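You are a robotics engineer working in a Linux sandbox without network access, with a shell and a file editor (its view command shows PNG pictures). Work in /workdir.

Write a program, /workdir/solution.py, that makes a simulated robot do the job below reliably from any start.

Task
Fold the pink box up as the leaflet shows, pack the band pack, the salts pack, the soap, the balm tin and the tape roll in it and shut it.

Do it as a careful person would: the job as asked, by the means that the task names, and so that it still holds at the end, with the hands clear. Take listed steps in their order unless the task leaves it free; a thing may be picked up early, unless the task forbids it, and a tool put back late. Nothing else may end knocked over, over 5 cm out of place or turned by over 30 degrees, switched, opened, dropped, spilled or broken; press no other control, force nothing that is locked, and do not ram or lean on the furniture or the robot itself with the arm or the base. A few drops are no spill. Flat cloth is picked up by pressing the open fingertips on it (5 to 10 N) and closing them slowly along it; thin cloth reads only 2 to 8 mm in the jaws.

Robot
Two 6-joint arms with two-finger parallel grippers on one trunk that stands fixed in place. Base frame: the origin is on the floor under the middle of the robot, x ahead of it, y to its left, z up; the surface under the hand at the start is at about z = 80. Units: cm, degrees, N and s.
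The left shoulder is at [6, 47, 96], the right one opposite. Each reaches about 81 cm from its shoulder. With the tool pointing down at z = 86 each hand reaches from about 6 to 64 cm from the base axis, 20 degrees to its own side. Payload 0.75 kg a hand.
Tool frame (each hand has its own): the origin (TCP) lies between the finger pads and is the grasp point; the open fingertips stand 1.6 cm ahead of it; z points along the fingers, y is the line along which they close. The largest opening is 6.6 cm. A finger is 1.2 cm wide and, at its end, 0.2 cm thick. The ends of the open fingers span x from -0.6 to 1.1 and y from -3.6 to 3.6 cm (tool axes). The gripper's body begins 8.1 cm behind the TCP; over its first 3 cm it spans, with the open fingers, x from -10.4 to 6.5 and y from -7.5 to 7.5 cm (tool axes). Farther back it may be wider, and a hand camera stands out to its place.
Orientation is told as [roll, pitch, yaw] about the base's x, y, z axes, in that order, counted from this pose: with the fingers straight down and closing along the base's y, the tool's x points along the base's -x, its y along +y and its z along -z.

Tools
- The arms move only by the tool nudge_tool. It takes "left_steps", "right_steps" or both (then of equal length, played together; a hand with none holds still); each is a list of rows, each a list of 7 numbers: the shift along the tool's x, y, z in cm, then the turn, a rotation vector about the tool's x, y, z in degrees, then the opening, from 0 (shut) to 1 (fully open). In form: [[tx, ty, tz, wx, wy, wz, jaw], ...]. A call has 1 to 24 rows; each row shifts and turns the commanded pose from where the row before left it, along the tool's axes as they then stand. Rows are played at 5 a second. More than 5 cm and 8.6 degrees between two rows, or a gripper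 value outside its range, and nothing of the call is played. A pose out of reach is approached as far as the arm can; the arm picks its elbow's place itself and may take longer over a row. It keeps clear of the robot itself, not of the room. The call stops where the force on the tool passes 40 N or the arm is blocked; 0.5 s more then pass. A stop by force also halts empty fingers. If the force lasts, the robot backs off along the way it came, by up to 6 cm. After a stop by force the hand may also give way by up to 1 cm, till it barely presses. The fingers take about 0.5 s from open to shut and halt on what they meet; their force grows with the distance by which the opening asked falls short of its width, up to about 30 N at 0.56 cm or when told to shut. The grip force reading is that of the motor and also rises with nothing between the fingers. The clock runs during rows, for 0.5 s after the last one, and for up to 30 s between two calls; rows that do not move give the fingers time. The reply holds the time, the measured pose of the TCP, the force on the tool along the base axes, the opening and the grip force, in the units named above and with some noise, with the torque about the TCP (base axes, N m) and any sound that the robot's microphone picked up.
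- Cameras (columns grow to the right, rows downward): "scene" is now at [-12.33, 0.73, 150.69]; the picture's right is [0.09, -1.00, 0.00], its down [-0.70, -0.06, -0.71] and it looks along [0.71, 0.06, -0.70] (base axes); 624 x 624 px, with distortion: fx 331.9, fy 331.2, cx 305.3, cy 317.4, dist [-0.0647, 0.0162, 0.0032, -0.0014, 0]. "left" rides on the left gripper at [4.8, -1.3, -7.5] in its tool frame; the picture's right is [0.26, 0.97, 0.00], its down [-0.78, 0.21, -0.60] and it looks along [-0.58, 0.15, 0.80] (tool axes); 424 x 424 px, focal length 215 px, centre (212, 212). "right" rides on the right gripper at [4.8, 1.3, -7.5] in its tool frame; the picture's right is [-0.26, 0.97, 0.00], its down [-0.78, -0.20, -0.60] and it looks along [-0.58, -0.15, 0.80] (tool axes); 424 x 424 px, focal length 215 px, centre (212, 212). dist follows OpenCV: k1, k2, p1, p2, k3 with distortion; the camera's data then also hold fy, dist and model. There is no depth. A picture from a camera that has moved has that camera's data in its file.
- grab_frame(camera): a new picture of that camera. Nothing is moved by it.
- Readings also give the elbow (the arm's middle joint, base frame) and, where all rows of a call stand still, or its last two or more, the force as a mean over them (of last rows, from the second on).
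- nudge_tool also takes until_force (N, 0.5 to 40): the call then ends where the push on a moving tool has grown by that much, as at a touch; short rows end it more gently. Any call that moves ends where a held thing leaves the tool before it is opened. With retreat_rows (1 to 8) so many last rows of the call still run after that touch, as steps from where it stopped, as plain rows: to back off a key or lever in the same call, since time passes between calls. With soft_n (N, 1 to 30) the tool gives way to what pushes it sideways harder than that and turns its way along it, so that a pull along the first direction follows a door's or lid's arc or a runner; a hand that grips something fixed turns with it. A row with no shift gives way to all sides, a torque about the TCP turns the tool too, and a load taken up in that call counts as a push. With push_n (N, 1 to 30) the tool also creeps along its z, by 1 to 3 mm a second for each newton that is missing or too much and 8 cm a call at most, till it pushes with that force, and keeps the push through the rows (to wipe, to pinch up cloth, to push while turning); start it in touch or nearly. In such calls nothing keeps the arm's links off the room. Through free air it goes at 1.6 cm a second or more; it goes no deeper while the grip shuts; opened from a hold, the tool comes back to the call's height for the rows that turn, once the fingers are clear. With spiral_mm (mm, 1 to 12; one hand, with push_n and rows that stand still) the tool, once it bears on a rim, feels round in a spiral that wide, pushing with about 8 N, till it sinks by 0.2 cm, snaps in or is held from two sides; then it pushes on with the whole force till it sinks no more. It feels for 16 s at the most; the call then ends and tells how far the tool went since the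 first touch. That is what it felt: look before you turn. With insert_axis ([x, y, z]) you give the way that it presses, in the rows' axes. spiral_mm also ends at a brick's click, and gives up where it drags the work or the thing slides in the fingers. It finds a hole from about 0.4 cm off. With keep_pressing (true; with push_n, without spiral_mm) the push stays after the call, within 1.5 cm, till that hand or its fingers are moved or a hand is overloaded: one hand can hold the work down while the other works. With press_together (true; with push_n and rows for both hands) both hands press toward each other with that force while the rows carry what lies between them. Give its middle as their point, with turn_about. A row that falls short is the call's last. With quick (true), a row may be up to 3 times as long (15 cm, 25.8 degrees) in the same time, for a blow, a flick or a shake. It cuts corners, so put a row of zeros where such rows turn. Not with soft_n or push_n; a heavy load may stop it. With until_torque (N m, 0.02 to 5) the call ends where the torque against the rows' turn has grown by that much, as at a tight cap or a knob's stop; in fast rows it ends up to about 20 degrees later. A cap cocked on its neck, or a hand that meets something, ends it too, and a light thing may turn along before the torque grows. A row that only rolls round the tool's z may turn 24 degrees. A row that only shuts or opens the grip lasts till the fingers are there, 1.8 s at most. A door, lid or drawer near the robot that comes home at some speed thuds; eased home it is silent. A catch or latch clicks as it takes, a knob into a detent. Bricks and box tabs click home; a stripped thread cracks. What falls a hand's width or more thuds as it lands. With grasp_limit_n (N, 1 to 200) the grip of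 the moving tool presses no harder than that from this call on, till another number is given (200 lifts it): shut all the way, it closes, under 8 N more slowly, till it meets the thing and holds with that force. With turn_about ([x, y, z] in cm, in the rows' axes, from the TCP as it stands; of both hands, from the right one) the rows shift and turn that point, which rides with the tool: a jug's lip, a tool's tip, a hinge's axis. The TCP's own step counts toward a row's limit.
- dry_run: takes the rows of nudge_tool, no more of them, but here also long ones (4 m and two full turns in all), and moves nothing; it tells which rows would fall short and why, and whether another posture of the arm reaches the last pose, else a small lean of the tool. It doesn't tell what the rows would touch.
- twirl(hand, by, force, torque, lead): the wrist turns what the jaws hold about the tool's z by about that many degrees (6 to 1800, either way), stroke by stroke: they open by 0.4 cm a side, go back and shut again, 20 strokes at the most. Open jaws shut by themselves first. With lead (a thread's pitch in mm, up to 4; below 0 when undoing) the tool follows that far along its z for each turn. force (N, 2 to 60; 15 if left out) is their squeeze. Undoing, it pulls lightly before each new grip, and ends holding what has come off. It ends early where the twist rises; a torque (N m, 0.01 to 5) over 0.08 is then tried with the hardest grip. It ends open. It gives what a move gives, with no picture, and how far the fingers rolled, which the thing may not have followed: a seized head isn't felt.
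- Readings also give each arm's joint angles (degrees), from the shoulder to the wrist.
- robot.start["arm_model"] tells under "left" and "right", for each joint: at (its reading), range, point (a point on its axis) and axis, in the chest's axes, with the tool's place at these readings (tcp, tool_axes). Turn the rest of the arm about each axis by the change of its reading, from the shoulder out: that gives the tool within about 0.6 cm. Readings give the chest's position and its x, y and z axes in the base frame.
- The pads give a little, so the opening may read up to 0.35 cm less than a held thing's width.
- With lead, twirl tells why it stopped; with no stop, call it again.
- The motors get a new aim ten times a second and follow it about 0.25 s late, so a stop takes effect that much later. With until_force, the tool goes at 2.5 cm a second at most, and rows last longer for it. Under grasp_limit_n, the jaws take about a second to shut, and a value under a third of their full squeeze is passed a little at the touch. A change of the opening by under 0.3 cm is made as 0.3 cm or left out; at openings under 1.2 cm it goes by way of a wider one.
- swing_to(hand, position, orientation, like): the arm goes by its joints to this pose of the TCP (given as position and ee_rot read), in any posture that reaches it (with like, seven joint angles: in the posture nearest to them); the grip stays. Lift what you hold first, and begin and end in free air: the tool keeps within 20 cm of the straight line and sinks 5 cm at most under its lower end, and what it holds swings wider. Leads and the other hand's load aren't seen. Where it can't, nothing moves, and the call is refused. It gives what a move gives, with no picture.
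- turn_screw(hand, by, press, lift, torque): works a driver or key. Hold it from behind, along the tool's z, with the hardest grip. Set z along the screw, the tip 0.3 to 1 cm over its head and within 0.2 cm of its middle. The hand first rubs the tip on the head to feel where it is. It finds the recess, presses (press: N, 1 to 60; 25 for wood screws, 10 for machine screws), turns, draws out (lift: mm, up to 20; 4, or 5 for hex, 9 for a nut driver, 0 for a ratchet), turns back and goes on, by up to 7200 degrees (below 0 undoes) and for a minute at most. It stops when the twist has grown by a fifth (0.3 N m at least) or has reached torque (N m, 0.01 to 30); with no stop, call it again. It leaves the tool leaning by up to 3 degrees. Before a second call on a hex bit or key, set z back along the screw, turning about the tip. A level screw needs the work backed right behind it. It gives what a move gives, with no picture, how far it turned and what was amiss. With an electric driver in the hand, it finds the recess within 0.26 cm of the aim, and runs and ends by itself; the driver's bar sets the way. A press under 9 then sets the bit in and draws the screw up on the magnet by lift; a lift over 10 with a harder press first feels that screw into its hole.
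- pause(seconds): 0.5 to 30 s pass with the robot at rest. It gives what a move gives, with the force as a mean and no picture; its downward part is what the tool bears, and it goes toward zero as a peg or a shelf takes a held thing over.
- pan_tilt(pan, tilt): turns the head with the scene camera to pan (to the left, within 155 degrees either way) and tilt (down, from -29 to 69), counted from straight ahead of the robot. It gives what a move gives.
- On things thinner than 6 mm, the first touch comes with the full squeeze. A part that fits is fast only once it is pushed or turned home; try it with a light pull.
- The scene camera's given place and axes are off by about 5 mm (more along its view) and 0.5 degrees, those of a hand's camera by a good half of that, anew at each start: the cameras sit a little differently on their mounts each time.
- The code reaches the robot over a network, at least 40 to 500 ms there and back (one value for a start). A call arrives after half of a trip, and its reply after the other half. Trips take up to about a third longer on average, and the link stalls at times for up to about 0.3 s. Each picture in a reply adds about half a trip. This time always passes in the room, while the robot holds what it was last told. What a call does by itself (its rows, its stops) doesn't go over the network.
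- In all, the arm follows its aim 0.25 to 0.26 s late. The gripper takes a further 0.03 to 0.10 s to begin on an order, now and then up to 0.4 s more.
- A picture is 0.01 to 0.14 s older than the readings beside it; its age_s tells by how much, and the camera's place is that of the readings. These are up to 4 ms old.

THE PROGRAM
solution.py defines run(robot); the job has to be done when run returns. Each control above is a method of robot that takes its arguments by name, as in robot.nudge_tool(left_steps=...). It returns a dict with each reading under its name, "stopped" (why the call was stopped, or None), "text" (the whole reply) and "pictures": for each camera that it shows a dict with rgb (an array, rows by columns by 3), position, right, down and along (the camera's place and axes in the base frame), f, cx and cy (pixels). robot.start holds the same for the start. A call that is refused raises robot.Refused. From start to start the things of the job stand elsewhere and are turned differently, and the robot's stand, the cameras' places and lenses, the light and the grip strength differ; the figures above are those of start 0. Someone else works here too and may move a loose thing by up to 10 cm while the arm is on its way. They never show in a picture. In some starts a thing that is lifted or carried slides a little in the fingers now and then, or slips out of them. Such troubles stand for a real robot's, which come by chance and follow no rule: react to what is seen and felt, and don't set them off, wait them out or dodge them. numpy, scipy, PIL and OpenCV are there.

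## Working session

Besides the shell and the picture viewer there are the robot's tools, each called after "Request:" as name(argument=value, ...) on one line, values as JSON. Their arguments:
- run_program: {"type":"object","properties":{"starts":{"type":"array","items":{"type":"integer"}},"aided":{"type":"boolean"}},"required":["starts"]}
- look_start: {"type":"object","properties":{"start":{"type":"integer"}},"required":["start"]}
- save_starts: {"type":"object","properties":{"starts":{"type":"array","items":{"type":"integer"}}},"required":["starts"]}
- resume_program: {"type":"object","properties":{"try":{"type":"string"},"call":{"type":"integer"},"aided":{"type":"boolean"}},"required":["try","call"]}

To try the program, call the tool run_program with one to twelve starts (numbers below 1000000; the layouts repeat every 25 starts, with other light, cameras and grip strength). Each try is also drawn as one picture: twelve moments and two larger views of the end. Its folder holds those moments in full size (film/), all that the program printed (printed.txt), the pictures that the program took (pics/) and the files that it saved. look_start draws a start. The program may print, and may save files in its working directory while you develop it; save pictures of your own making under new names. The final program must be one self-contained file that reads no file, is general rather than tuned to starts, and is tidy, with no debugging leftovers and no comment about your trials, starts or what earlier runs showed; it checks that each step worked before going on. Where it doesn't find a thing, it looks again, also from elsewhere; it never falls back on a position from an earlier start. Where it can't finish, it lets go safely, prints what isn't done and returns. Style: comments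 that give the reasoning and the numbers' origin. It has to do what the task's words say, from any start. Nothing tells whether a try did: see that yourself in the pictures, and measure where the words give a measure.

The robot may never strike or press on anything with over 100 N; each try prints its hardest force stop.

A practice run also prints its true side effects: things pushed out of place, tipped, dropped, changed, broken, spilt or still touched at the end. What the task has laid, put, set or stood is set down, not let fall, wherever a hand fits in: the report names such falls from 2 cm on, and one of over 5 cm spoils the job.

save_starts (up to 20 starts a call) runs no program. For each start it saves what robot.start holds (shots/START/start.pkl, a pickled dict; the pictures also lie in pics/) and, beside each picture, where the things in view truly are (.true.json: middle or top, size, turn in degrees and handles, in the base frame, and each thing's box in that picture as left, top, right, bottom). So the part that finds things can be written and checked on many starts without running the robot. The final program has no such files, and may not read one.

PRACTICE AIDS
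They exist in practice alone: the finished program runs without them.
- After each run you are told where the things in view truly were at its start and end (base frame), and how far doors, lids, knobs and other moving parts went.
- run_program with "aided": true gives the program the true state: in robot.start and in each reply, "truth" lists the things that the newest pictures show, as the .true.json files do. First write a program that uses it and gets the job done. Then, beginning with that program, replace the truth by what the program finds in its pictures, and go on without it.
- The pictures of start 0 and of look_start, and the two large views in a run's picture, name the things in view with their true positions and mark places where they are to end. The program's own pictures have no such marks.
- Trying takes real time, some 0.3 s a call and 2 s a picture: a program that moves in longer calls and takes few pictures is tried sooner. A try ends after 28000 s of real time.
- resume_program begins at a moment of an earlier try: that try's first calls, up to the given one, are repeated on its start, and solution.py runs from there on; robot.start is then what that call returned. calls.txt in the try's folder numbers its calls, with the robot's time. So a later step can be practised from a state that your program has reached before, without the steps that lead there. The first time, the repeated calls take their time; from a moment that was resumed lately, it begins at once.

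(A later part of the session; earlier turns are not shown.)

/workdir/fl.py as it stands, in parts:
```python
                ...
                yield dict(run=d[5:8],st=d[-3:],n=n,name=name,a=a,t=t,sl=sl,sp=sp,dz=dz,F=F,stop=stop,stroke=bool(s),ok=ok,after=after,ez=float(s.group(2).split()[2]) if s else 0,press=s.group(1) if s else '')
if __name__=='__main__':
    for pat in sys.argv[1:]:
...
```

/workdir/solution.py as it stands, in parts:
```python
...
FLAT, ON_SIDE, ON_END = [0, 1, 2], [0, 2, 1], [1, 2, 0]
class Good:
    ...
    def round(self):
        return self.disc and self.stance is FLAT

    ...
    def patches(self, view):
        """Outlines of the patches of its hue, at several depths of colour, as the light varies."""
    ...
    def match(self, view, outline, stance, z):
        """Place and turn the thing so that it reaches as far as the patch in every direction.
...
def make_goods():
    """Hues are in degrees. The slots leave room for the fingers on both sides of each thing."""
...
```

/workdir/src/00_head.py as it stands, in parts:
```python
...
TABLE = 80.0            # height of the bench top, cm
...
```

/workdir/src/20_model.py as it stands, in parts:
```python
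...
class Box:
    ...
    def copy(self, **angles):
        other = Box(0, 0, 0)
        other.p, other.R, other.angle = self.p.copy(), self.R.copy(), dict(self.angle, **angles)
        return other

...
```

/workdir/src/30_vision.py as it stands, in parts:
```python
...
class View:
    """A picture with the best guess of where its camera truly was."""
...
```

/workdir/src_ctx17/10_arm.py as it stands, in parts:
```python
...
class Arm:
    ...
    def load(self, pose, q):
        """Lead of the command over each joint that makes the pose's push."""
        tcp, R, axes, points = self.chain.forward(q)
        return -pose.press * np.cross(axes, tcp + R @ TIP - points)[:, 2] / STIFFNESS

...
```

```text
truly, at the start (base frame, cm): pink box middle [40.3, 20.1, 80.1], turned -32.0 degrees; band pack middle [30.2, -11.8, 81.5], turned -6.0 degrees; pink box inside top [40.4, 20.2, 80.3], turned -32.0 degrees; salts pack middle [28.8, -19.1, 81.6], turned -13.0 degrees; soap middle [27.7, -26.3, 81.3], turned -7.0 degrees; balm tin middle [39.3, -16.8, 81.3], turned -9.0 degrees; tape roll middle [37.9, -25.2, 81.6], turned -9.0 degrees; pink box front wall middle [34.6, 11.1, 80.1], turned to -0.0 degrees (shut 90.0, open 0.0); pink box wall top middle [33.1, 8.8, 80.1], turned to -0.0 degrees (shut 90.0, open 0.0); pink box inner wall middle [31.6, 6.5, 80.1], turned to -0.0 degrees (shut 90.0, open 0.0); pink box left front ear middle [23.0, 18.3, 80.1], turned to -0.0 degrees (shut 90.0, open 0.0); dark goods tray middle [33.5, -19.9, 80.5], turned -9.0 degrees; pink box right front ear middle [46.0, 3.7, 80.1], turned to -0.0 degrees (shut 90.0, open 0.0); pink box left side middle [28.8, 27.4, 80.1], turned to 0.0 degrees (shut 90.0, open 0.0); pink box right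 side middle [51.8, 12.8, 80.1], turned to 0.0 degrees (shut 90.0, open 0.0); clear key middle [53.1, -18.5, 85.9], slid to -0.0 (shut 0.0, open 0.2)
truly, at the end (base frame, cm): pink box inside top [40.6, 19.9, 80.3], turned 3.0 degrees; pink box back wall middle [40.2, 28.0, 82.6], turned to 87.6 degrees (shut 90.0, open 0.0); pink box lid middle [40.6, 20.5, 84.7], turned to 94.8 degrees (shut 90.0, open 0.0); pink box left lid wing middle [30.2, 19.7, 82.8], turned to 97.9 degrees (shut 90.0, open 0.0); pink box left side middle [29.5, 19.2, 82.6], turned to 89.7 degrees (shut 90.0, open 0.0); pink box right side middle [51.8, 20.3, 82.6], turned to 89.7 degrees (shut 90.0, open 0.0); pink box wall top middle [41.0, 11.9, 85.0], turned to 93.0 degrees (shut 90.0, open 0.0); pink box lid flap middle [41.0, 12.8, 82.4], turned to 84.9 degrees (shut 90.0, open 0.0); pink box inner wall middle [41.0, 12.3, 82.6], turned to 86.1 degrees (shut 90.0, open 0.0); pink box front wall middle [41.0, 11.6, 82.6], turned to 89.4 degrees (shut 90.0, open 0.0); dark goods tray middle [33.5, -19.9, 80.5], turned -9.0 degrees; middle bench drawer middle [45.0, 25.0, 66.8], slid to 0.0 (shut 0.0, open 36.0); strap ring middle [49.7, -24.5, 80.2], turned 0.0 degrees; clear key middle [53.1, -18.5, 85.9], slid to -0.0 (shut 0.0, open 0.2); start key middle [53.1, -14.5, 85.9], slid to -0.0 (shut 0.0, open 0.2); hold timer middle [52.5, -14.5, 82.9], turned -90.0 degrees
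truly, parts that move: pink box front wall turns from 90 (shut) to 0 (open) degrees: -0 at the start, -0.2 to 91.5 on the way, 89.4 at the end; pink box wall top turns from 90 (shut) to 0 (open) degrees: -0 at the start, -0 to 147.1 on the way, 93 at the end; pink box inner wall turns from 90 (shut) to 0 (open) degrees: -0 at the start, -1.3 to 103.1 on the way, 86.1 at the end; pink box left front ear turns from 90 (shut) to 0 (open) degrees: -0 at the start, -61.2 to 151 on the way, 89.6 at the end; pink box right front ear turns from 90 (shut) to 0 (open) degrees: -0 at the start, -52.1 to 144.1 on the way, 88.6 at the end; pink box left side turns from 90 (shut) to 0 (open) degrees: 0 at the start, 0 to 155.4 on the way, 89.7 at the end; pink box right side turns from 90 (shut) to 0 (open) degrees: 0 at the start, 0 to 152.7 on the way, 89.7 at the end; clear key slides from 0 (shut) to 2 (open) mm: -0 at the start, -0 to -0 on the way, -0 at the end
Trying to fold in the near ears: the box has crept away.
The box is folded, packed and shut.

start 507: the program ran to its end; ended at 1353 s after 748 calls; force stops 0; side effects: none; picture: runs/097_start507/film.png
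truly, at the start (base frame, cm): pink box middle [56.6, 33.2, 80.1], turned 8.0 degrees; band pack middle [53.5, 5.6, 81.5], turned -87.0 degrees; pink box inside top [56.5, 33.3, 80.3], turned 8.0 degrees; salts pack middle [46.1, 5.8, 81.6], turned -94.0 degrees; soap middle [38.8, 5.7, 81.3], turned -88.0 degrees; balm tin middle [50.0, -4.2, 81.3], turned -90.0 degrees; tape roll middle [41.5, -4.2, 81.6], turned -90.0 degrees; pink box left side middle [43.1, 31.2, 80.1], turned to 0.0 degrees (shut 90.0, open 0.0); dark goods tray middle [46.0, 1.0, 80.5], turned -90.0 degrees; pink box left front ear middle [44.7, 20.5, 80.1], turned to -0.0 degrees (shut 90.0, open 0.0); pink box left back ear middle [41.6, 41.6, 80.1], turned to 0.0 degrees (shut 90.0, open 0.0); pink box left lid wing middle [41.1, 52.1, 80.1], turned to 0.0 degrees (shut 90.0, open 0.0); pink box front wall middle [58.1, 22.6, 80.1], turned to -0.0 degrees (shut 90.0, open 0.0); start key middle [63.1, -4.5, 85.9], slid to -0.0 (shut 0.0, open 0.2); clear key middle [63.1, -8.5, 85.9], slid to -0.0 (shut 0.0, open 0.2); add key middle [63.1, -0.5, 85.9], slid to -0.0 (shut 0.0, open 0.2)
truly, at the end (base frame, cm): pink box inside top [39.9, 23.0, 80.3], turned 3.0 degrees; pink box back wall middle [39.5, 31.1, 82.6], turned to 87.6 degrees (shut 90.0, open 0.0); pink box lid middle [39.9, 23.6, 84.8], turned to 94.5 degrees (shut 90.0, open 0.0); pink box left side middle [28.8, 22.4, 82.6], turned to 91.5 degrees (shut 90.0, open 0.0); pink box wall top middle [40.3, 15.0, 85.0], turned to 93.5 degrees (shut 90.0, open 0.0); pink box right side middle [51.1, 23.4, 82.6], turned to 89.6 degrees (shut 90.0, open 0.0); pink box lid flap middle [40.2, 15.8, 82.5], turned to 85.2 degrees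 (shut 90.0, open 0.0); pink box inner wall middle [40.2, 15.4, 82.6], turned to 85.7 degrees (shut 90.0, open 0.0); pink box front wall middle [40.3, 14.7, 82.6], turned to 89.4 degrees (shut 90.0, open 0.0); middle bench drawer middle [55.0, 35.0, 66.8], slid to 0.0 (shut 0.0, open 36.0); dark goods tray middle [46.0, 1.0, 80.5], turned -90.0 degrees
truly, parts that move: pink box left side turns from 90 (shut) to 0 (open) degrees: 0 at the start, 0 to 149.4 on the way, 91.5 at the end; pink box left front ear turns from 90 (shut) to 0 (open) degrees: -0 at the start, -40.2 to 146.4 on the way, 89.6 at the end; pink box left back ear turns from 90 (shut) to 0 (open) degrees: 0 at the start, -40.2 to 166.5 on the way, 89.6 at the end; pink box left lid wing turns from 90 (shut) to 0 (open) degrees: 0 at the start, 0 to 165.1 on the way, 98.3 at the end; pink box front wall turns from 90 (shut) to 0 (open) degrees: -0 at the start, -0.1 to 90.6 on the way, 89.4 at the end; start key slides from 0 (shut) to 2 (open) mm: -0 at the start, -0 to -0 on the way, -0 at the end; clear key slides from 0 (shut) to 2 (open) mm: -0 at the start, -0 to -0 on the way, -0 at the end; add key slides from 0 (shut) to 2 (open) mm: -0 at the start, -0 to -0 on the way, -0 at the end
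Trying to pack the goods: the goods do not all lie in the box.
Trying to pack the goods: the goods do not all lie in the box.
The box is folded, packed and shut.

start 508: the program ran to its end; ended at 1311 s after 736 calls; force stops 0; side effects: none; picture: runs/097_start508/film.png
truly, at the start (base frame, cm): pink box middle [45.3, 22.3, 80.1], turned 6.0 degrees; band pack middle [39.4, -18.9, 81.5], turned 179.0 degrees; pink box inside top [45.2, 22.4, 80.3], turned 6.0 degrees; salts pack middle [40.0, -11.5, 81.6], turned 172.0 degrees; soap middle [40.4, -4.2, 81.3], turned 178.0 degrees; balm tin middle [29.8, -14.8, 81.3], turned 176.0 degrees; tape roll middle [30.4, -6.3, 81.6], turned 176.0 degrees; pink box left front ear middle [32.8, 10.2, 80.1], turned to -0.0 degrees (shut 90.0, open 0.0); pink box left side middle [31.7, 20.9, 80.1], turned to 0.0 degrees (shut 90.0, open 0.0); dark goods tray middle [35.3, -11.1, 80.5], turned 176.0 degrees; pink box front wall middle [46.4, 11.7, 80.1], turned to -0.0 degrees (shut 90.0, open 0.0); pink box wall top middle [46.6, 8.9, 80.1], turned to -0.0 degrees (shut 90.0, open 0.0); pink box inner wall middle [46.9, 6.2, 80.1], turned to -0.0 degrees (shut 90.0, open 0.0); pink box left back ear middle [30.7, 31.4, 80.1], turned to 0.0 degrees (shut 90.0, open 0.0); pink box back wall middle [44.2, 32.8, 80.1], turned to -0.0 degrees (shut 90.0, open 0.0); add key middle [53.1, -10.5, 85.9], slid to -0.0 (shut 0.0, open 0.2)
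truly, at the end (base frame, cm): pink box inside top [40.8, 22.4, 80.3], turned 1.0 degrees; pink box back wall middle [40.7, 30.5, 82.6], turned to 87.6 degrees (shut 90.0, open 0.0); pink box lid middle [40.8, 23.0, 84.7], turned to 94.8 degrees (shut 90.0, open 0.0); pink box left side middle [29.7, 22.2, 82.6], turned to 89.9 degrees (shut 90.0, open 0.0); pink box wall top middle [40.9, 14.4, 85.0], turned to 92.8 degrees (shut 90.0, open 0.0); pink box right side middle [52.0, 22.4, 82.6], turned to 89.6 degrees (shut 90.0, open 0.0); pink box lid flap middle [40.9, 15.3, 82.4], turned to 84.9 degrees (shut 90.0, open 0.0); pink box inner wall middle [40.9, 14.8, 82.6], turned to 86.3 degrees (shut 90.0, open 0.0); pink box front wall middle [40.9, 14.1, 82.6], turned to 89.4 degrees (shut 90.0, open 0.0); middle bench drawer middle [45.0, 25.0, 66.8], slid to 0.0 (shut 0.0, open 36.0); strap ring middle [49.7, -24.5, 80.2], turned 0.0 degrees; clear key middle [53.1, -18.5, 85.9], slid to -0.0 (shut 0.0, open 0.2); dark goods tray middle [35.3, -11.1, 80.5], turned 176.0 degrees; start key middle [53.1, -14.5, 85.9], slid to -0.0 (shut 0.0, open 0.2); hold timer middle [52.5, -14.5, 82.9], turned -90.0 degrees; add key middle [53.1, -10.5, 85.9], slid to -0.0 (shut 0.0, open 0.2)
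truly, parts that move: pink box left front ear turns from 90 (shut) to 0 (open) degrees: -0 at the start, -40.6 to 149.6 on the way, 89.6 at the end; pink box left side turns from 90 (shut) to 0 (open) degrees: 0 at the start, 0 to 149.6 on the way, 89.9 at the end; pink box front wall turns from 90 (shut) to 0 (open) degrees: -0 at the start, -0.1 to 90.6 on the way, 89.4 at the end; pink box wall top turns from 90 (shut) to 0 (open) degrees: -0 at the start, -0.1 to 146.6 on the way, 92.8 at the end; pink box inner wall turns from 90 (shut) to 0 (open) degrees: -0 at the start, -1.2 to 103.4 on the way, 86.3 at the end; pink box left back ear turns from 90 (shut) to 0 (open) degrees: 0 at the start, -40.5 to 162.2 on the way, 89.4 at the end; pink box back wall turns from 90 (shut) to 0 (open) degrees: -0 at the start, -1.1 to 90.7 on the way, 87.6 at the end; add key slides from 0 (shut) to 2 (open) mm: -0 at the start, -0 to -0 on the way, -0 at the end
Trying to fold in the near ears: the box has crept away.
Trying to pack the goods: the soap slipped out.
The box is folded, packed and shut.

start 509: the program ran to its end; ended at 1633 s after 803 calls; force stops 0; side effects: none; picture: runs/097_start509/film.png
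truly, at the start (base frame, cm): pink box middle [45.3, 28.3, 80.1], turned 7.0 degrees; band pack middle [29.6, 2.0, 81.5], turned 2.0 degrees; pink box inside top [45.3, 28.5, 80.3], turned 7.0 degrees; salts pack middle [29.3, -5.4, 81.6], turned -5.0 degrees; soap middle [29.3, -12.7, 81.3], turned 1.0 degrees; balm tin middle [39.4, -1.7, 81.3], turned -1.0 degrees; tape roll middle [39.2, -10.2, 81.6], turned -1.0 degrees; dark goods tray middle [34.1, -5.6, 80.5], turned -1.0 degrees; clear key middle [53.1, -8.5, 85.9], slid to -0.0 (shut 0.0, open 0.2); start key middle [53.1, -4.5, 85.9], slid to -0.0 (shut 0.0, open 0.2); add key middle [53.1, -0.5, 85.9], slid to -0.0 (shut 0.0, open 0.2); hold timer middle [52.5, -4.5, 82.9], turned -90.0 degrees; strap ring middle [49.7, -14.5, 80.2], turned 0.0 degrees; pink box left side middle [31.8, 26.7, 80.1], turned to 0.0 degrees (shut 90.0, open 0.0); pink box front wall middle [46.6, 17.7, 80.1], turned to -0.0 degrees (shut 90.0, open 0.0); pink box back wall middle [44.1, 38.8, 80.1], turned to -0.0 degrees (shut 90.0, open 0.0)
truly, at the end (base frame, cm): pink box inside top [40.3, 21.8, 80.3], turned -1.0 degrees; pink box back wall middle [40.4, 29.9, 82.6], turned to 87.7 degrees (shut 90.0, open 0.0); pink box lid middle [40.3, 22.3, 84.7], turned to 94.8 degrees (shut 90.0, open 0.0); pink box left side middle [29.1, 21.8, 82.6], turned to 90.4 degrees (shut 90.0, open 0.0); pink box wall top middle [40.2, 13.8, 85.0], turned to 92.0 degrees (shut 90.0, open 0.0); pink box right side middle [51.4, 21.5, 82.6], turned to 89.7 degrees (shut 90.0, open 0.0); pink box lid flap middle [40.2, 14.6, 82.4], turned to 84.9 degrees (shut 90.0, open 0.0); pink box inner wall middle [40.2, 14.1, 82.6], turned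 to 87.2 degrees (shut 90.0, open 0.0); pink box front wall middle [40.2, 13.4, 82.6], turned to 89.4 degrees (shut 90.0, open 0.0); middle bench drawer middle [45.0, 35.0, 66.8], slid to 0.0 (shut 0.0, open 36.0); add key middle [53.1, -0.5, 85.9], slid to -0.0 (shut 0.0, open 0.2); strap ring middle [49.7, -14.5, 80.2], turned 0.0 degrees; dark goods tray middle [34.2, -5.7, 80.5], turned -1.0 degrees; clear key middle [53.1, -8.5, 85.9], slid to -0.0 (shut 0.0, open 0.2); card box leaflet middle [78.4, 34.0, 93.3], turned -79.0 degrees; start key middle [53.1, -4.5, 85.9], slid to -0.0 (shut 0.0, open 0.2)
truly, parts that move: clear key slides from 0 (shut) to 2 (open) mm: -0 at the start, -0 to -0 on the way, -0 at the end; start key slides from 0 (shut) to 2 (open) mm: -0 at the start, -0 to -0 on the way, -0 at the end; add key slides from 0 (shut) to 2 (open) mm: -0 at the start, -0 to -0 on the way, -0 at the end; pink box left side turns from 90 (shut) to 0 (open) degrees: 0 at the start, 0 to 150.4 on the way, 90.4 at the end; pink box front wall turns from 90 (shut) to 0 (open) degrees: -0 at the start, -0.9 to 91.9 on the way, 89.4 at the end; pink box back wall turns from 90 (shut) to 0 (open) degrees: -0 at the start, -0.9 to 90.7 on the way, 87.7 at the end; pink box left back ear turns from 90 (shut) to 0 (open) degrees: 0 at the start, -43.6 to 164.8 on the way, 89.8 at the end; pink box left front ear turns from 90 (shut) to 0 (open) degrees: -0 at the start, -43.7 to 136.5 on the way, 89.6 at the end
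Trying to fold in the near ears: the box has crept away.
Trying to crease the front wall's top: the box has crept away.
Trying to pack the goods: the tape roll slipped out.
The box is folded, packed and shut.

start 510: the program ran to its end; ended at 1344 s after 773 calls; force stops 0; side effects: none; picture: runs/097_start510/film.png
truly, at the start (base frame, cm): pink box middle [48.8, 10.9, 80.1], turned -8.0 degrees; band pack middle [47.1, -16.3, 81.5], turned -87.0 degrees; pink box inside top [48.8, 11.0, 80.3], turned -8.0 degrees; salts pack middle [39.7, -16.1, 81.6], turned -94.0 degrees; soap middle [32.4, -16.1, 81.3], turned -88.0 degrees; balm tin middle [43.6, -26.1, 81.3], turned -90.0 degrees; tape roll middle [35.1, -26.1, 81.6], turned -90.0 degrees; pink box left side middle [35.3, 12.9, 80.1], turned to 0.0 degrees (shut 90.0, open 0.0); pink box left front ear middle [33.7, 2.2, 80.1], turned to -0.0 degrees (shut 90.0, open 0.0); dark goods tray middle [39.6, -20.9, 80.5], turned -90.0 degrees; pink box left back ear middle [36.9, 23.3, 80.1], turned to 0.0 degrees (shut 90.0, open 0.0); clear key middle [58.1, -28.5, 85.9], slid to -0.0 (shut 0.0, open 0.2); start key middle [58.1, -24.5, 85.9], slid to -0.0 (shut 0.0, open 0.2); pink box front wall middle [47.2, 0.3, 80.1], turned to -0.0 degrees (shut 90.0, open 0.0); add key middle [58.1, -20.5, 85.9], slid to -0.0 (shut 0.0, open 0.2); pink box wall top middle [46.8, -2.4, 80.1], turned to -0.0 degrees (shut 90.0, open 0.0)
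truly, at the end (base frame, cm): pink box inside top [40.3, 22.4, 80.3], turned 1.0 degrees; pink box back wall middle [40.2, 30.5, 82.6], turned to 87.6 degrees (shut 90.0, open 0.0); pink box lid middle [40.3, 22.9, 84.7], turned to 94.8 degrees (shut 90.0, open 0.0); pink box left side middle [29.2, 22.1, 82.6], turned to 91.2 degrees (shut 90.0, open 0.0); pink box wall top middle [40.4, 14.4, 85.0], turned to 91.8 degrees (shut 90.0, open 0.0); pink box right side middle [51.4, 22.4, 82.6], turned to 90.3 degrees (shut 90.0, open 0.0); pink box lid flap middle [40.4, 15.2, 82.4], turned to 84.9 degrees (shut 90.0, open 0.0); pink box inner wall middle [40.4, 14.7, 82.6], turned to 87.4 degrees (shut 90.0, open 0.0); pink box front wall middle [40.4, 14.0, 82.6], turned to 89.4 degrees (shut 90.0, open 0.0); dark goods tray middle [39.9, -21.3, 80.5], turned -89.0 degrees; clear key middle [58.1, -28.5, 85.9], slid to -0.0 (shut 0.0, open 0.2); strap ring middle [54.7, -34.5, 80.2], turned 0.0 degrees; start key middle [58.1, -24.5, 85.9], slid to -0.0 (shut 0.0, open 0.2); hold timer middle [57.5, -24.5, 82.9], turned -90.0 degrees; add key middle [58.1, -20.5, 85.9], slid to -0.0 (shut 0.0, open 0.2); middle bench drawer middle [50.0, 15.0, 66.8], slid to 0.0 (shut 0.0, open 36.0)
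truly, parts that move: pink box left side turns from 90 (shut) to 0 (open) degrees: 0 at the start, 0 to 152.8 on the way, 91.2 at the end; pink box left front ear turns from 90 (shut) to 0 (open) degrees: -0 at the start, -52.6 to 149 on the way, 89.6 at the end; pink box left back ear turns from 90 (shut) to 0 (open) degrees: 0 at the start, -52.6 to 167.9 on the way, 89.5 at the end; clear key slides from 0 (shut) to 2 (open) mm: -0 at the start, -0 to -0 on the way, -0 at the end; start key slides from 0 (shut) to 2 (open) mm: -0 at the start, -0 to -0 on the way, -0 at the end; pink box front wall turns from 90 (shut) to 0 (open) degrees: -0 at the start, -0.3 to 90.6 on the way, 89.4 at the end; add key slides from 0 (shut) to 2 (open) mm: -0 at the start, -0 to -0 on the way, -0 at the end; pink box wall top turns from 90 (shut) to 0 (open) degrees: -0 at the start, -0.1 to 147.5 on the way, 91.8 at the end
Trying to fold in the near ears: the box has crept away.
The box is folded, packed and shut.

start 511: the program ran to its end; ended at 1506 s after 812 calls; force stops 1, the hardest at 45 N; side effects: none; picture: runs/097_start511/film.png
truly, at the start (base frame, cm): pink box middle [42.4, 19.7, 80.1], turned 20.0 degrees; band pack middle [43.5, -9.4, 81.5], turned -87.0 degrees; pink box inside top [42.3, 19.8, 80.3], turned 20.0 degrees; salts pack middle [36.1, -9.2, 81.6], turned -94.0 degrees; soap middle [28.8, -9.3, 81.3], turned -88.0 degrees; balm tin middle [40.0, -19.2, 81.3], turned -90.0 degrees; tape roll middle [31.5, -19.2, 81.6], turned -90.0 degrees; pink box left side middle [29.5, 15.1, 80.1], turned to 0.0 degrees (shut 90.0, open 0.0); pink box left front ear middle [33.2, 5.0, 80.1], turned to -0.0 degrees (shut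 90.0, open 0.0); pink box left back ear middle [26.0, 25.1, 80.1], turned to 0.0 degrees (shut 90.0, open 0.0); dark goods tray middle [36.0, -14.0, 80.5], turned -90.0 degrees; pink box front wall middle [45.9, 9.7, 80.1], turned to -0.0 degrees (shut 90.0, open 0.0); pink box wall top middle [46.9, 7.0, 80.1], turned to -0.0 degrees (shut 90.0, open 0.0); pink box inner wall middle [47.8, 4.5, 80.1], turned to -0.0 degrees (shut 90.0, open 0.0); start key middle [53.1, -19.5, 85.9], slid to -0.0 (shut 0.0, open 0.2); clear key middle [53.1, -23.5, 85.9], slid to -0.0 (shut 0.0, open 0.2)
truly, at the end (base frame, cm): pink box inside top [41.4, 21.5, 80.3], turned 2.0 degrees; pink box back wall middle [41.1, 29.6, 82.6], turned to 87.6 degrees (shut 90.0, open 0.0); pink box lid middle [41.4, 22.0, 84.8], turned to 94.5 degrees (shut 90.0, open 0.0); pink box left side middle [30.3, 20.9, 82.6], turned to 90.6 degrees (shut 90.0, open 0.0); pink box wall top middle [41.7, 13.5, 85.1], turned to 90.5 degrees (shut 90.0, open 0.0); pink box right side middle [52.6, 21.7, 82.6], turned to 89.7 degrees (shut 90.0, open 0.0); pink box lid flap middle [41.7, 14.3, 82.5], turned to 85.2 degrees (shut 90.0, open 0.0); pink box inner wall middle [41.7, 13.8, 82.6], turned to 88.7 degrees (shut 90.0, open 0.0); pink box front wall middle [41.7, 13.1, 82.6], turned to 89.4 degrees (shut 90.0, open 0.0); clear key middle [53.1, -23.5, 85.9], slid to -0.0 (shut 0.0, open 0.2); strap ring middle [49.7, -29.5, 80.2], turned 0.0 degrees; dark goods tray middle [36.1, -14.2, 80.5], turned -90.0 degrees; start key middle [53.1, -19.5, 85.9], slid to -0.0 (shut 0.0, open 0.2); middle bench drawer middle [45.0, 20.0, 66.8], slid to 0.0 (shut 0.0, open 36.0); hold timer middle [52.5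, -19.5, 82.9], turned -90.0 degrees; add key middle [53.1, -15.5, 85.9], slid to -0.0 (shut 0.0, open 0.2)
truly, parts that move: pink box left side turns from 90 (shut) to 0 (open) degrees: 0 at the start, 0 to 147 on the way, 90.6 at the end; pink box left front ear turns from 90 (shut) to 0 (open) degrees: -0 at the start, -29.8 to 149.5 on the way, 89.6 at the end; pink box left back ear turns from 90 (shut) to 0 (open) degrees: 0 at the start, -29.8 to 166.2 on the way, 89.5 at the end; pink box front wall turns from 90 (shut) to 0 (open) degrees: -0 at the start, -0.4 to 90.5 on the way, 89.4 at the end; pink box wall top turns from 90 (shut) to 0 (open) degrees: -0 at the start, -0.1 to 123.7 on the way, 90.5 at the end; pink box inner wall turns from 90 (shut) to 0 (open) degrees: -0 at the start, -1.2 to 108.7 on the way, 88.7 at the end; start key slides from 0 (shut) to 2 (open) mm: -0 at the start, -0 to -0 on the way, -0 at the end; clear key slides from 0 (shut) to 2 (open) mm: -0 at the start, -0 to -0 on the way, -0 at the end
Trying to fold up the far side: the box has crept away.
Trying to fold in the near ears: the box has crept away.
The box is folded, packed and shut.
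```

```bash
cd /workdir; ls runs/097_start504 | head; ls runs/097_start504/pics | wc -l; grep -n -i "stop" runs/097_start504/calls.txt | cut -c1-260 | head; sed -n 1,5p runs/097_start504/calls.txt | cut -c1-250
```

```text
calls.txt
film
film.png
pics
printed.txt
solution.py
480
1 0.9 s nudge_tool
2 1.9 s nudge_tool
3 3.0 s nudge_tool
4 6.1 s nudge_tool
5 6.2 s grab_frame
```

View /workdir/runs/097_start504/film.png

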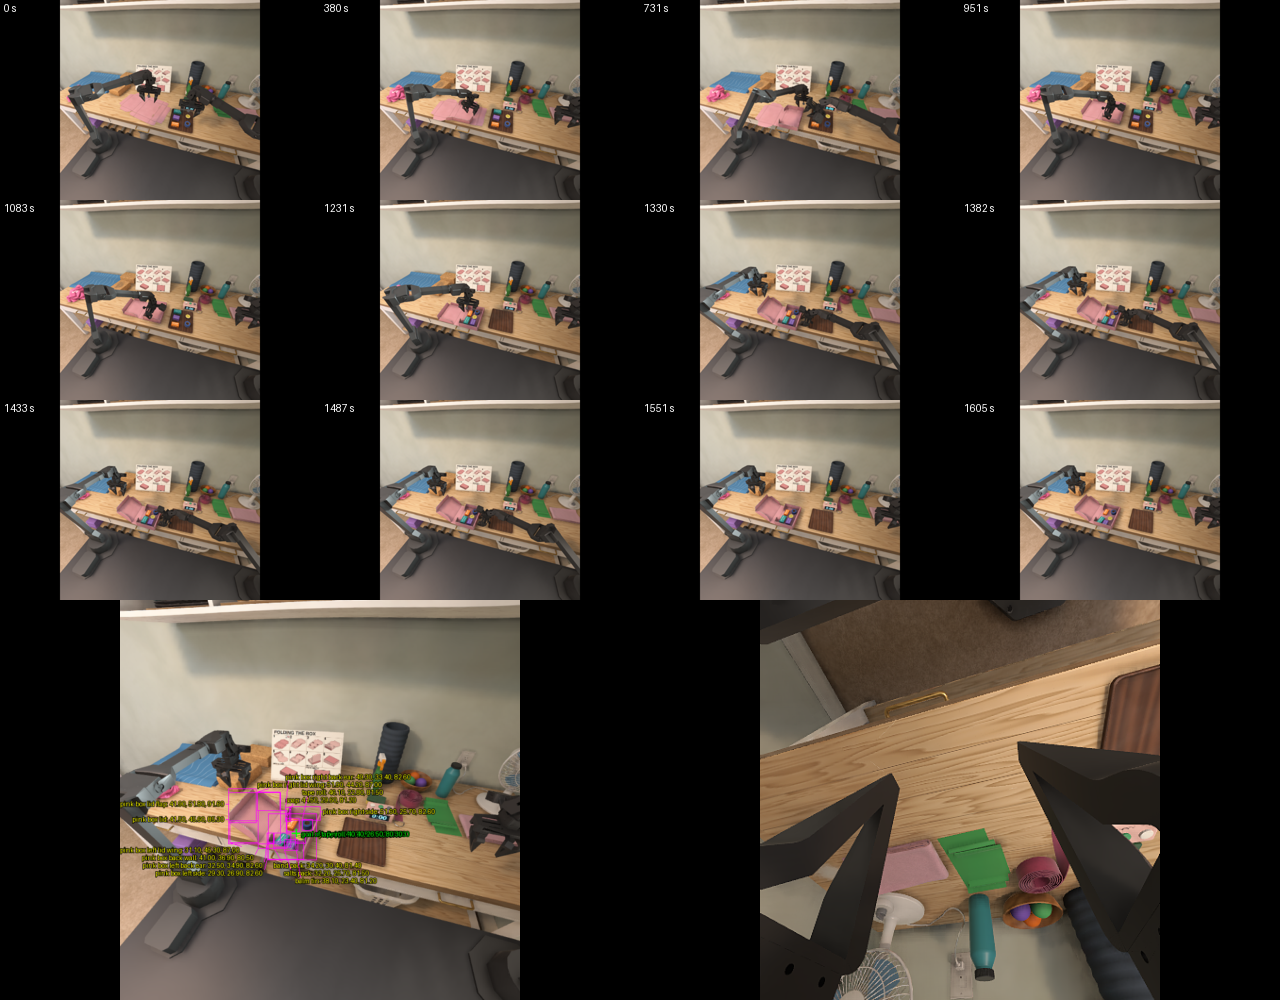

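```bash
cd /workdir && awk '$2>1225 && $2<1345' runs/097_start504/calls.txt | tr '\n' ';' | sed 's/nudge_tool/n/g;s/grab_frame/G/g;s/ s / /g'; echo; ls runs/097_start504/pics | grep png | tail -75 | tr '\n' ' '; ls runs/097_start504/film; cat mont.py
```

```text
684 1226.2 n;685 1227.8 n;686 1228.6 n;687 1228.7 G;688 1230.6 n;689 1230.7 G;690 1230.8 G;691 1231.2 G;692 1234.2 n;693 1234.3 G;694 1234.5 G;695 1235.7 n;696 1236.7 n;697 1237.7 n;698 1242.5 n;699 1242.5 G;700 1242.7 G;701 1244.4 n;702 1245.2 n;703 1246.0 n;704 1247.2 n;705 1248.0 n;706 1248.1 G;707 1248.3 G;708 1250.3 n;709 1251.7 n;710 1252.5 n;711 1253.3 n;712 1254.7 n;713 1260.1 n;714 1262.8 n;715 1271.4 pause;716 1274.0 n;717 1275.3 n;718 1276.6 n;719 1277.9 n;720 1278.0 G;721 1278.2 G;722 1281.1 n;723 1282.9 n;724 1283.7 n;725 1288.1 n;726 1288.9 n;727 1289.8 n;728 1289.9 G;729 1290.1 G;730 1297.7 n;731 1297.7 G;732 1297.9 G;733 1299.4 n;734 1300.2 n;735 1301.0 n;736 1302.2 n;737 1303.0 n;738 1303.1 G;739 1303.3 G;740 1304.8 n;741 1306.8 n;742 1307.6 n;743 1309.0 n;744 1314.4 n;745 1315.8 n;746 1324.4 pause;747 1327.0 n;748 1327.9 n;749 1329.2 n;750 1330.2 n;751 1330.3 G;752 1330.5 G;753 1333.6 n;754 1335.4 n;755 1336.2 n;756 1340.6 n;757 1341.4 n;758 1342.2 n;759 1342.3 G;760 1342.5 G;
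647_left.png 654_left.png 656_left.png 664_scene.png 665_left.png 672_left.png 674_left.png 676_left.png 678_left.png 686_scene.png 687_left.png 694_left.png 696_left.png 707_scene.png 708_left.png 715_left.png 717_scene.png 718_left.png 719_left.png 721_scene.png 722_left.png 727_scene.png 728_right.png 734_scene.png 735_left.png 748_scene.png 749_left.png 756_scene.png 757_left.png 759_scene.png 760_right.png 766_scene.png 767_left.png 779_scene.png 780_left.png 787_scene.png 788_left.png 790_scene.png 791_right.png 796_scene.png 797_left.png 809_scene.png 810_left.png 817_scene.png 818_left.png 820_scene.png 821_right.png 827_scene.png 828_left.png 841_scene.png 842_left.png 849_scene.png 850_left.png 852_scene.png 853_right.png 859_scene.png 860_left.png 876_scene.png 877_left.png 884_scene.png 885_left.png 887_scene.png 888_right.png 893_scene.png 894_left.png 906_scene.png 907_left.png 914_scene.png 915_left.png 917_scene.png 918_right.png 924_scene.png 925_left.png 936_scene.png 937_left.png 00_0s.png
01_380s.png
02_731s.png
03_951s.png
04_1083s.png
05_1231s.png
06_1330s.png
07_1382s.png
08_1433s.png
09_1487s.png
10_1551s.png
11_1605s.png
import sys, cv2, numpy as np
out=sys.argv[1]; n=int(sys.argv[2]); sz=int(sys.argv[3]); fs=sys.argv[4:]
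ims=[]
for f in fs:
    im=cv2.imread(f)
    h,w=im.shape[:2]
    im=cv2.resize(im,(sz,int(sz*h/w)),interpolation=cv2.INTER_CUBIC if sz>w else cv2.INTER_AREA)
    cv2.putText(im,f.split('/')[-1][:-4],(3,14),cv2.FONT_HERSHEY_SIMPLEX,.5,(0,255,255),1)
    ims.append(im)
H=max(i.shape[0] for i in ims)
ims=[np.pad(i,((0,H-i.shape[0]),(0,0),(0,0))) for i in ims]
while len(ims)%n: ims.append(ims[0]*0)
cv2.imwrite(out,np.vstack([np.hstack(ims[i:i+n]) for i in range(0,len(ims),n)]))
```

```bash
cd /workdir && cat > seq.py <<'E'
import sys,cv2,numpy as np,glob,json
# seq.py run n1 n2 ... : pictures by number, scenes cropped round the box
r=sys.argv[1]; ims=[]
for n in sys.argv[2:]:
    f=glob.glob('runs/%s/pics/%03d_*.png'%(r,int(n)))[0]; im=cv2.imread(f)
    if 'scene' in f: im=cv2.resize(im[250:462,60:272],None,fx=2,fy=2,interpolation=cv2.INTER_CUBIC)
    cv2.putText(im,n,(3,14),0,.5,(0,255,255),1); ims.append(cv2.resize(im,(380,380),interpolation=cv2.INTER_AREA))
k=min(4,len(ims))
while len(ims)%k: ims.append(ims[0]*0)
cv2.imwrite('m.png',np.vstack([np.hstack(ims[i:i+k]) for i in range(0,len(ims),k)]))
E
python3 seq.py 097_start504 719 734 735 748 749 779 780 937
```

```text
(no output)
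```

View /workdir/m.png

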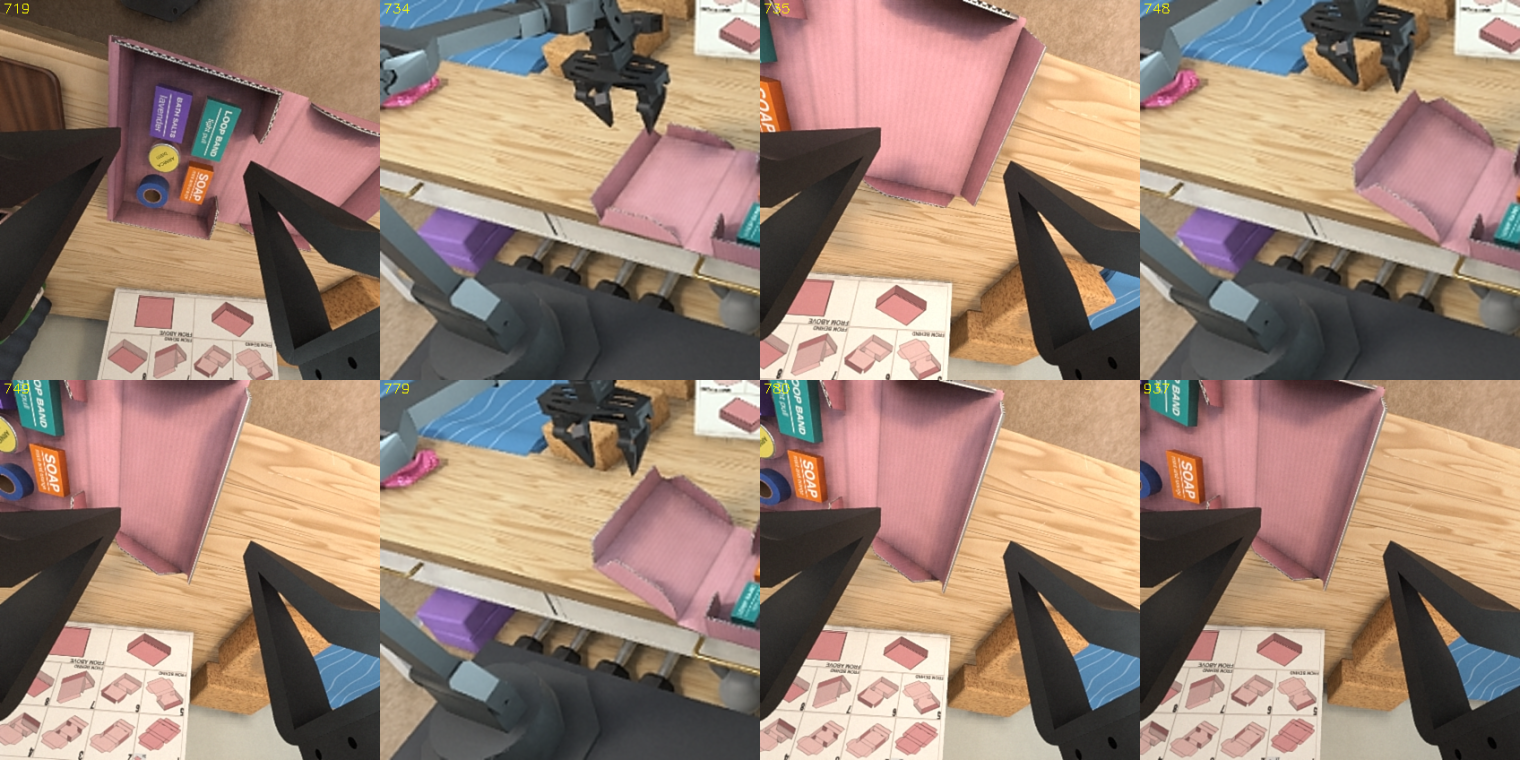

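```bash
cd /workdir && awk '$2>1440 && $2<1520' runs/097_start504/calls.txt | tr '\n' ';' | sed 's/nudge_tool/n/g;s/grab_frame/G/g;s/ s / /g'; echo; ls runs/097_start507/pics | grep png | tail -62 | tr '\n' ' ' | sed 's/.png//g'
```

```text
818 1443.2 n;819 1444.0 n;820 1444.8 n;821 1444.9 G;822 1445.1 G;823 1450.2 n;824 1450.3 G;825 1450.5 G;826 1452.0 n;827 1452.8 n;828 1453.6 n;829 1454.9 n;830 1455.7 n;831 1455.8 G;832 1456.0 G;833 1457.6 n;834 1459.0 n;835 1460.1 n;836 1460.9 n;837 1462.3 n;838 1467.8 n;839 1469.2 n;840 1477.8 pause;841 1480.6 n;842 1481.4 n;843 1482.6 n;844 1483.4 n;845 1484.4 n;846 1485.4 n;847 1486.4 n;848 1486.5 G;849 1486.7 G;850 1490.2 n;851 1492.0 n;852 1493.0 n;853 1498.2 n;854 1499.0 n;855 1499.8 n;856 1499.9 G;857 1500.1 G;858 1505.3 n;859 1505.4 G;860 1505.6 G;861 1507.1 n;862 1507.9 n;863 1509.2 n;864 1510.0 n;865 1510.1 G;866 1510.2 G;867 1512.0 n;868 1513.9 n;869 1514.8 n;870 1516.3 n;
600_left 609_scene 610_left 616_left 618_left 627_left 635_scene 636_left 643_left 645_left 654_scene 655_left 662_left 664_scene 665_left 666_left 668_left 670_scene 671_left 672_left 674_left 676_scene 677_left 678_left 685_scene 686_left 687_left 689_left 691_scene 692_left 693_left 695_left 697_scene 698_left 699_left 701_left 703_scene 704_left 705_left 712_scene 713_left 714_left 716_left 718_scene 719_left 720_left 722_left 724_scene 725_left 726_left 728_scene 729_left 731_scene 732_right 737_scene 738_left 750_scene 751_left 770_scene 771_left 776_scene 777_left 
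```

```bash
cd /workdir && python3 seq.py 097_start507 666 668 672 674 720 722 726 777
```

```text
(no output)
```

View /workdir/m.png

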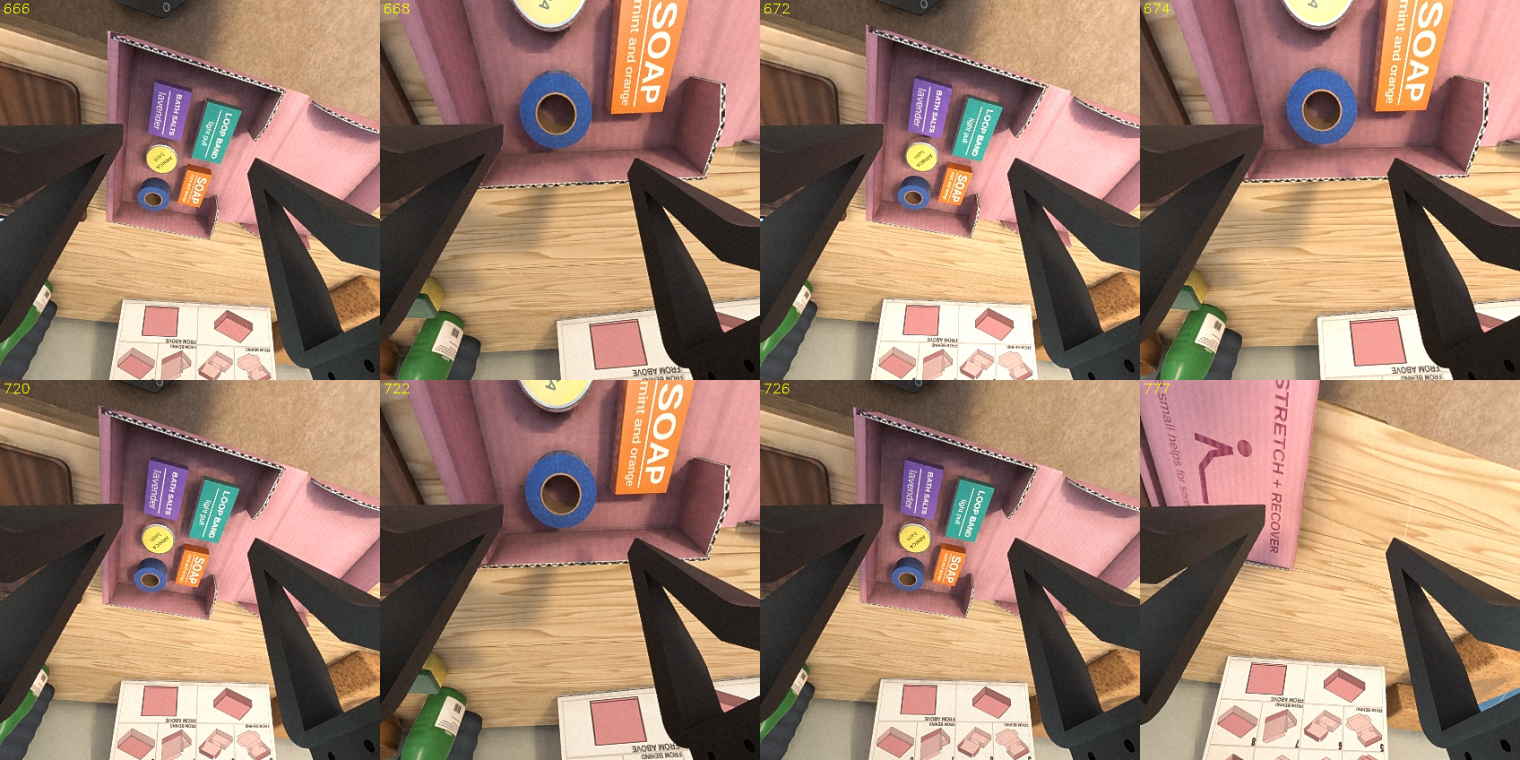

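```bash
cd /workdir && head -20 dev.py; cat > t_tape.py <<'E'
import json,sys,cv2,numpy as np,glob
exec(''.join(open(f).read() for f in sorted(glob.glob('/workdir/src/[0-4]*.py'))))
np.set_printoptions(precision=2,suppress=True)
def pic(f):
    d=json.load(open(f[:-4]+'.json')); d['rgb']=cv2.imread(f)[...,::-1].copy(); return d
if __name__=='__main__':
  for n in sys.argv[3:]:
    v=View(pic(glob.glob('runs/%s/pics/%s_*.png'%(sys.argv[1],n))[0])); v.arm=True
    g=[g for g in make_goods() if sys.argv[2] in g.name][0]
    for o in g.patches(v):
        print(n,o.min(0),o.max(0),[(round(m,2),p) for m,p,y in (g.match(v,o,s,TABLE+.3) for s in (FLAT,ON_SIDE))])
E
python3 t_tape.py 097_start507 tape 666 726
```

```text
# offline helpers
import glob,pickle,json,sys
exec(compile(''.join(open(f).read() for f in sorted(glob.glob('/workdir/src/[0-5]*.py'))),'/workdir/solution.py','exec'))
exec(open('/workdir/src/dbg.py').read())
def truth(i):
    t={}
    for c in ('scene','left','right'):
        t.update({d['name']:d for d in json.load(open(f'/workdir/shots/{i}/pics/000_{c}.true.json'))['things']})
    return t
class Fake:
    def __init__(s,start): s.start=start
def tile(ims,n,path='/workdir/v/a.png'):
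    H=max(i.shape[0] for i in ims);W=max(i.shape[1] for i in ims)
    ims=[np.pad(i,((0,H-i.shape[0]),(0,W-i.shape[1]),(0,0))) for i in ims]
    while len(ims)%n: ims.append(ims[0]*0)
    cv2.imwrite(path,np.vstack([np.hstack(ims[i:i+n]) for i in range(0,len(ims),n)]))
666 [154. 200.] [187. 234.] [(np.float64(0.12), array([47.41, 22.46, 79.99])), (np.float64(0.18), array([46.48, 22.47, 80.01]))]
666 [154. 202.] [187. 234.] [(np.float64(0.21), array([47.69, 22.46, 79.86])), (np.float64(0.21), array([46.85, 22.46, 79.84]))]
726 [147. 199.] [181. 234.] [(np.float64(0.11), array([47.39, 22.42, 80.05])), (np.float64(0.18), array([46.42, 22.45, 80.06]))]
726 [147. 200.] [181. 234.] [(np.float64(0.18), array([47.61, 22.41, 79.91])), (np.float64(0.2), array([46.7 , 22.43, 79.93]))]
```

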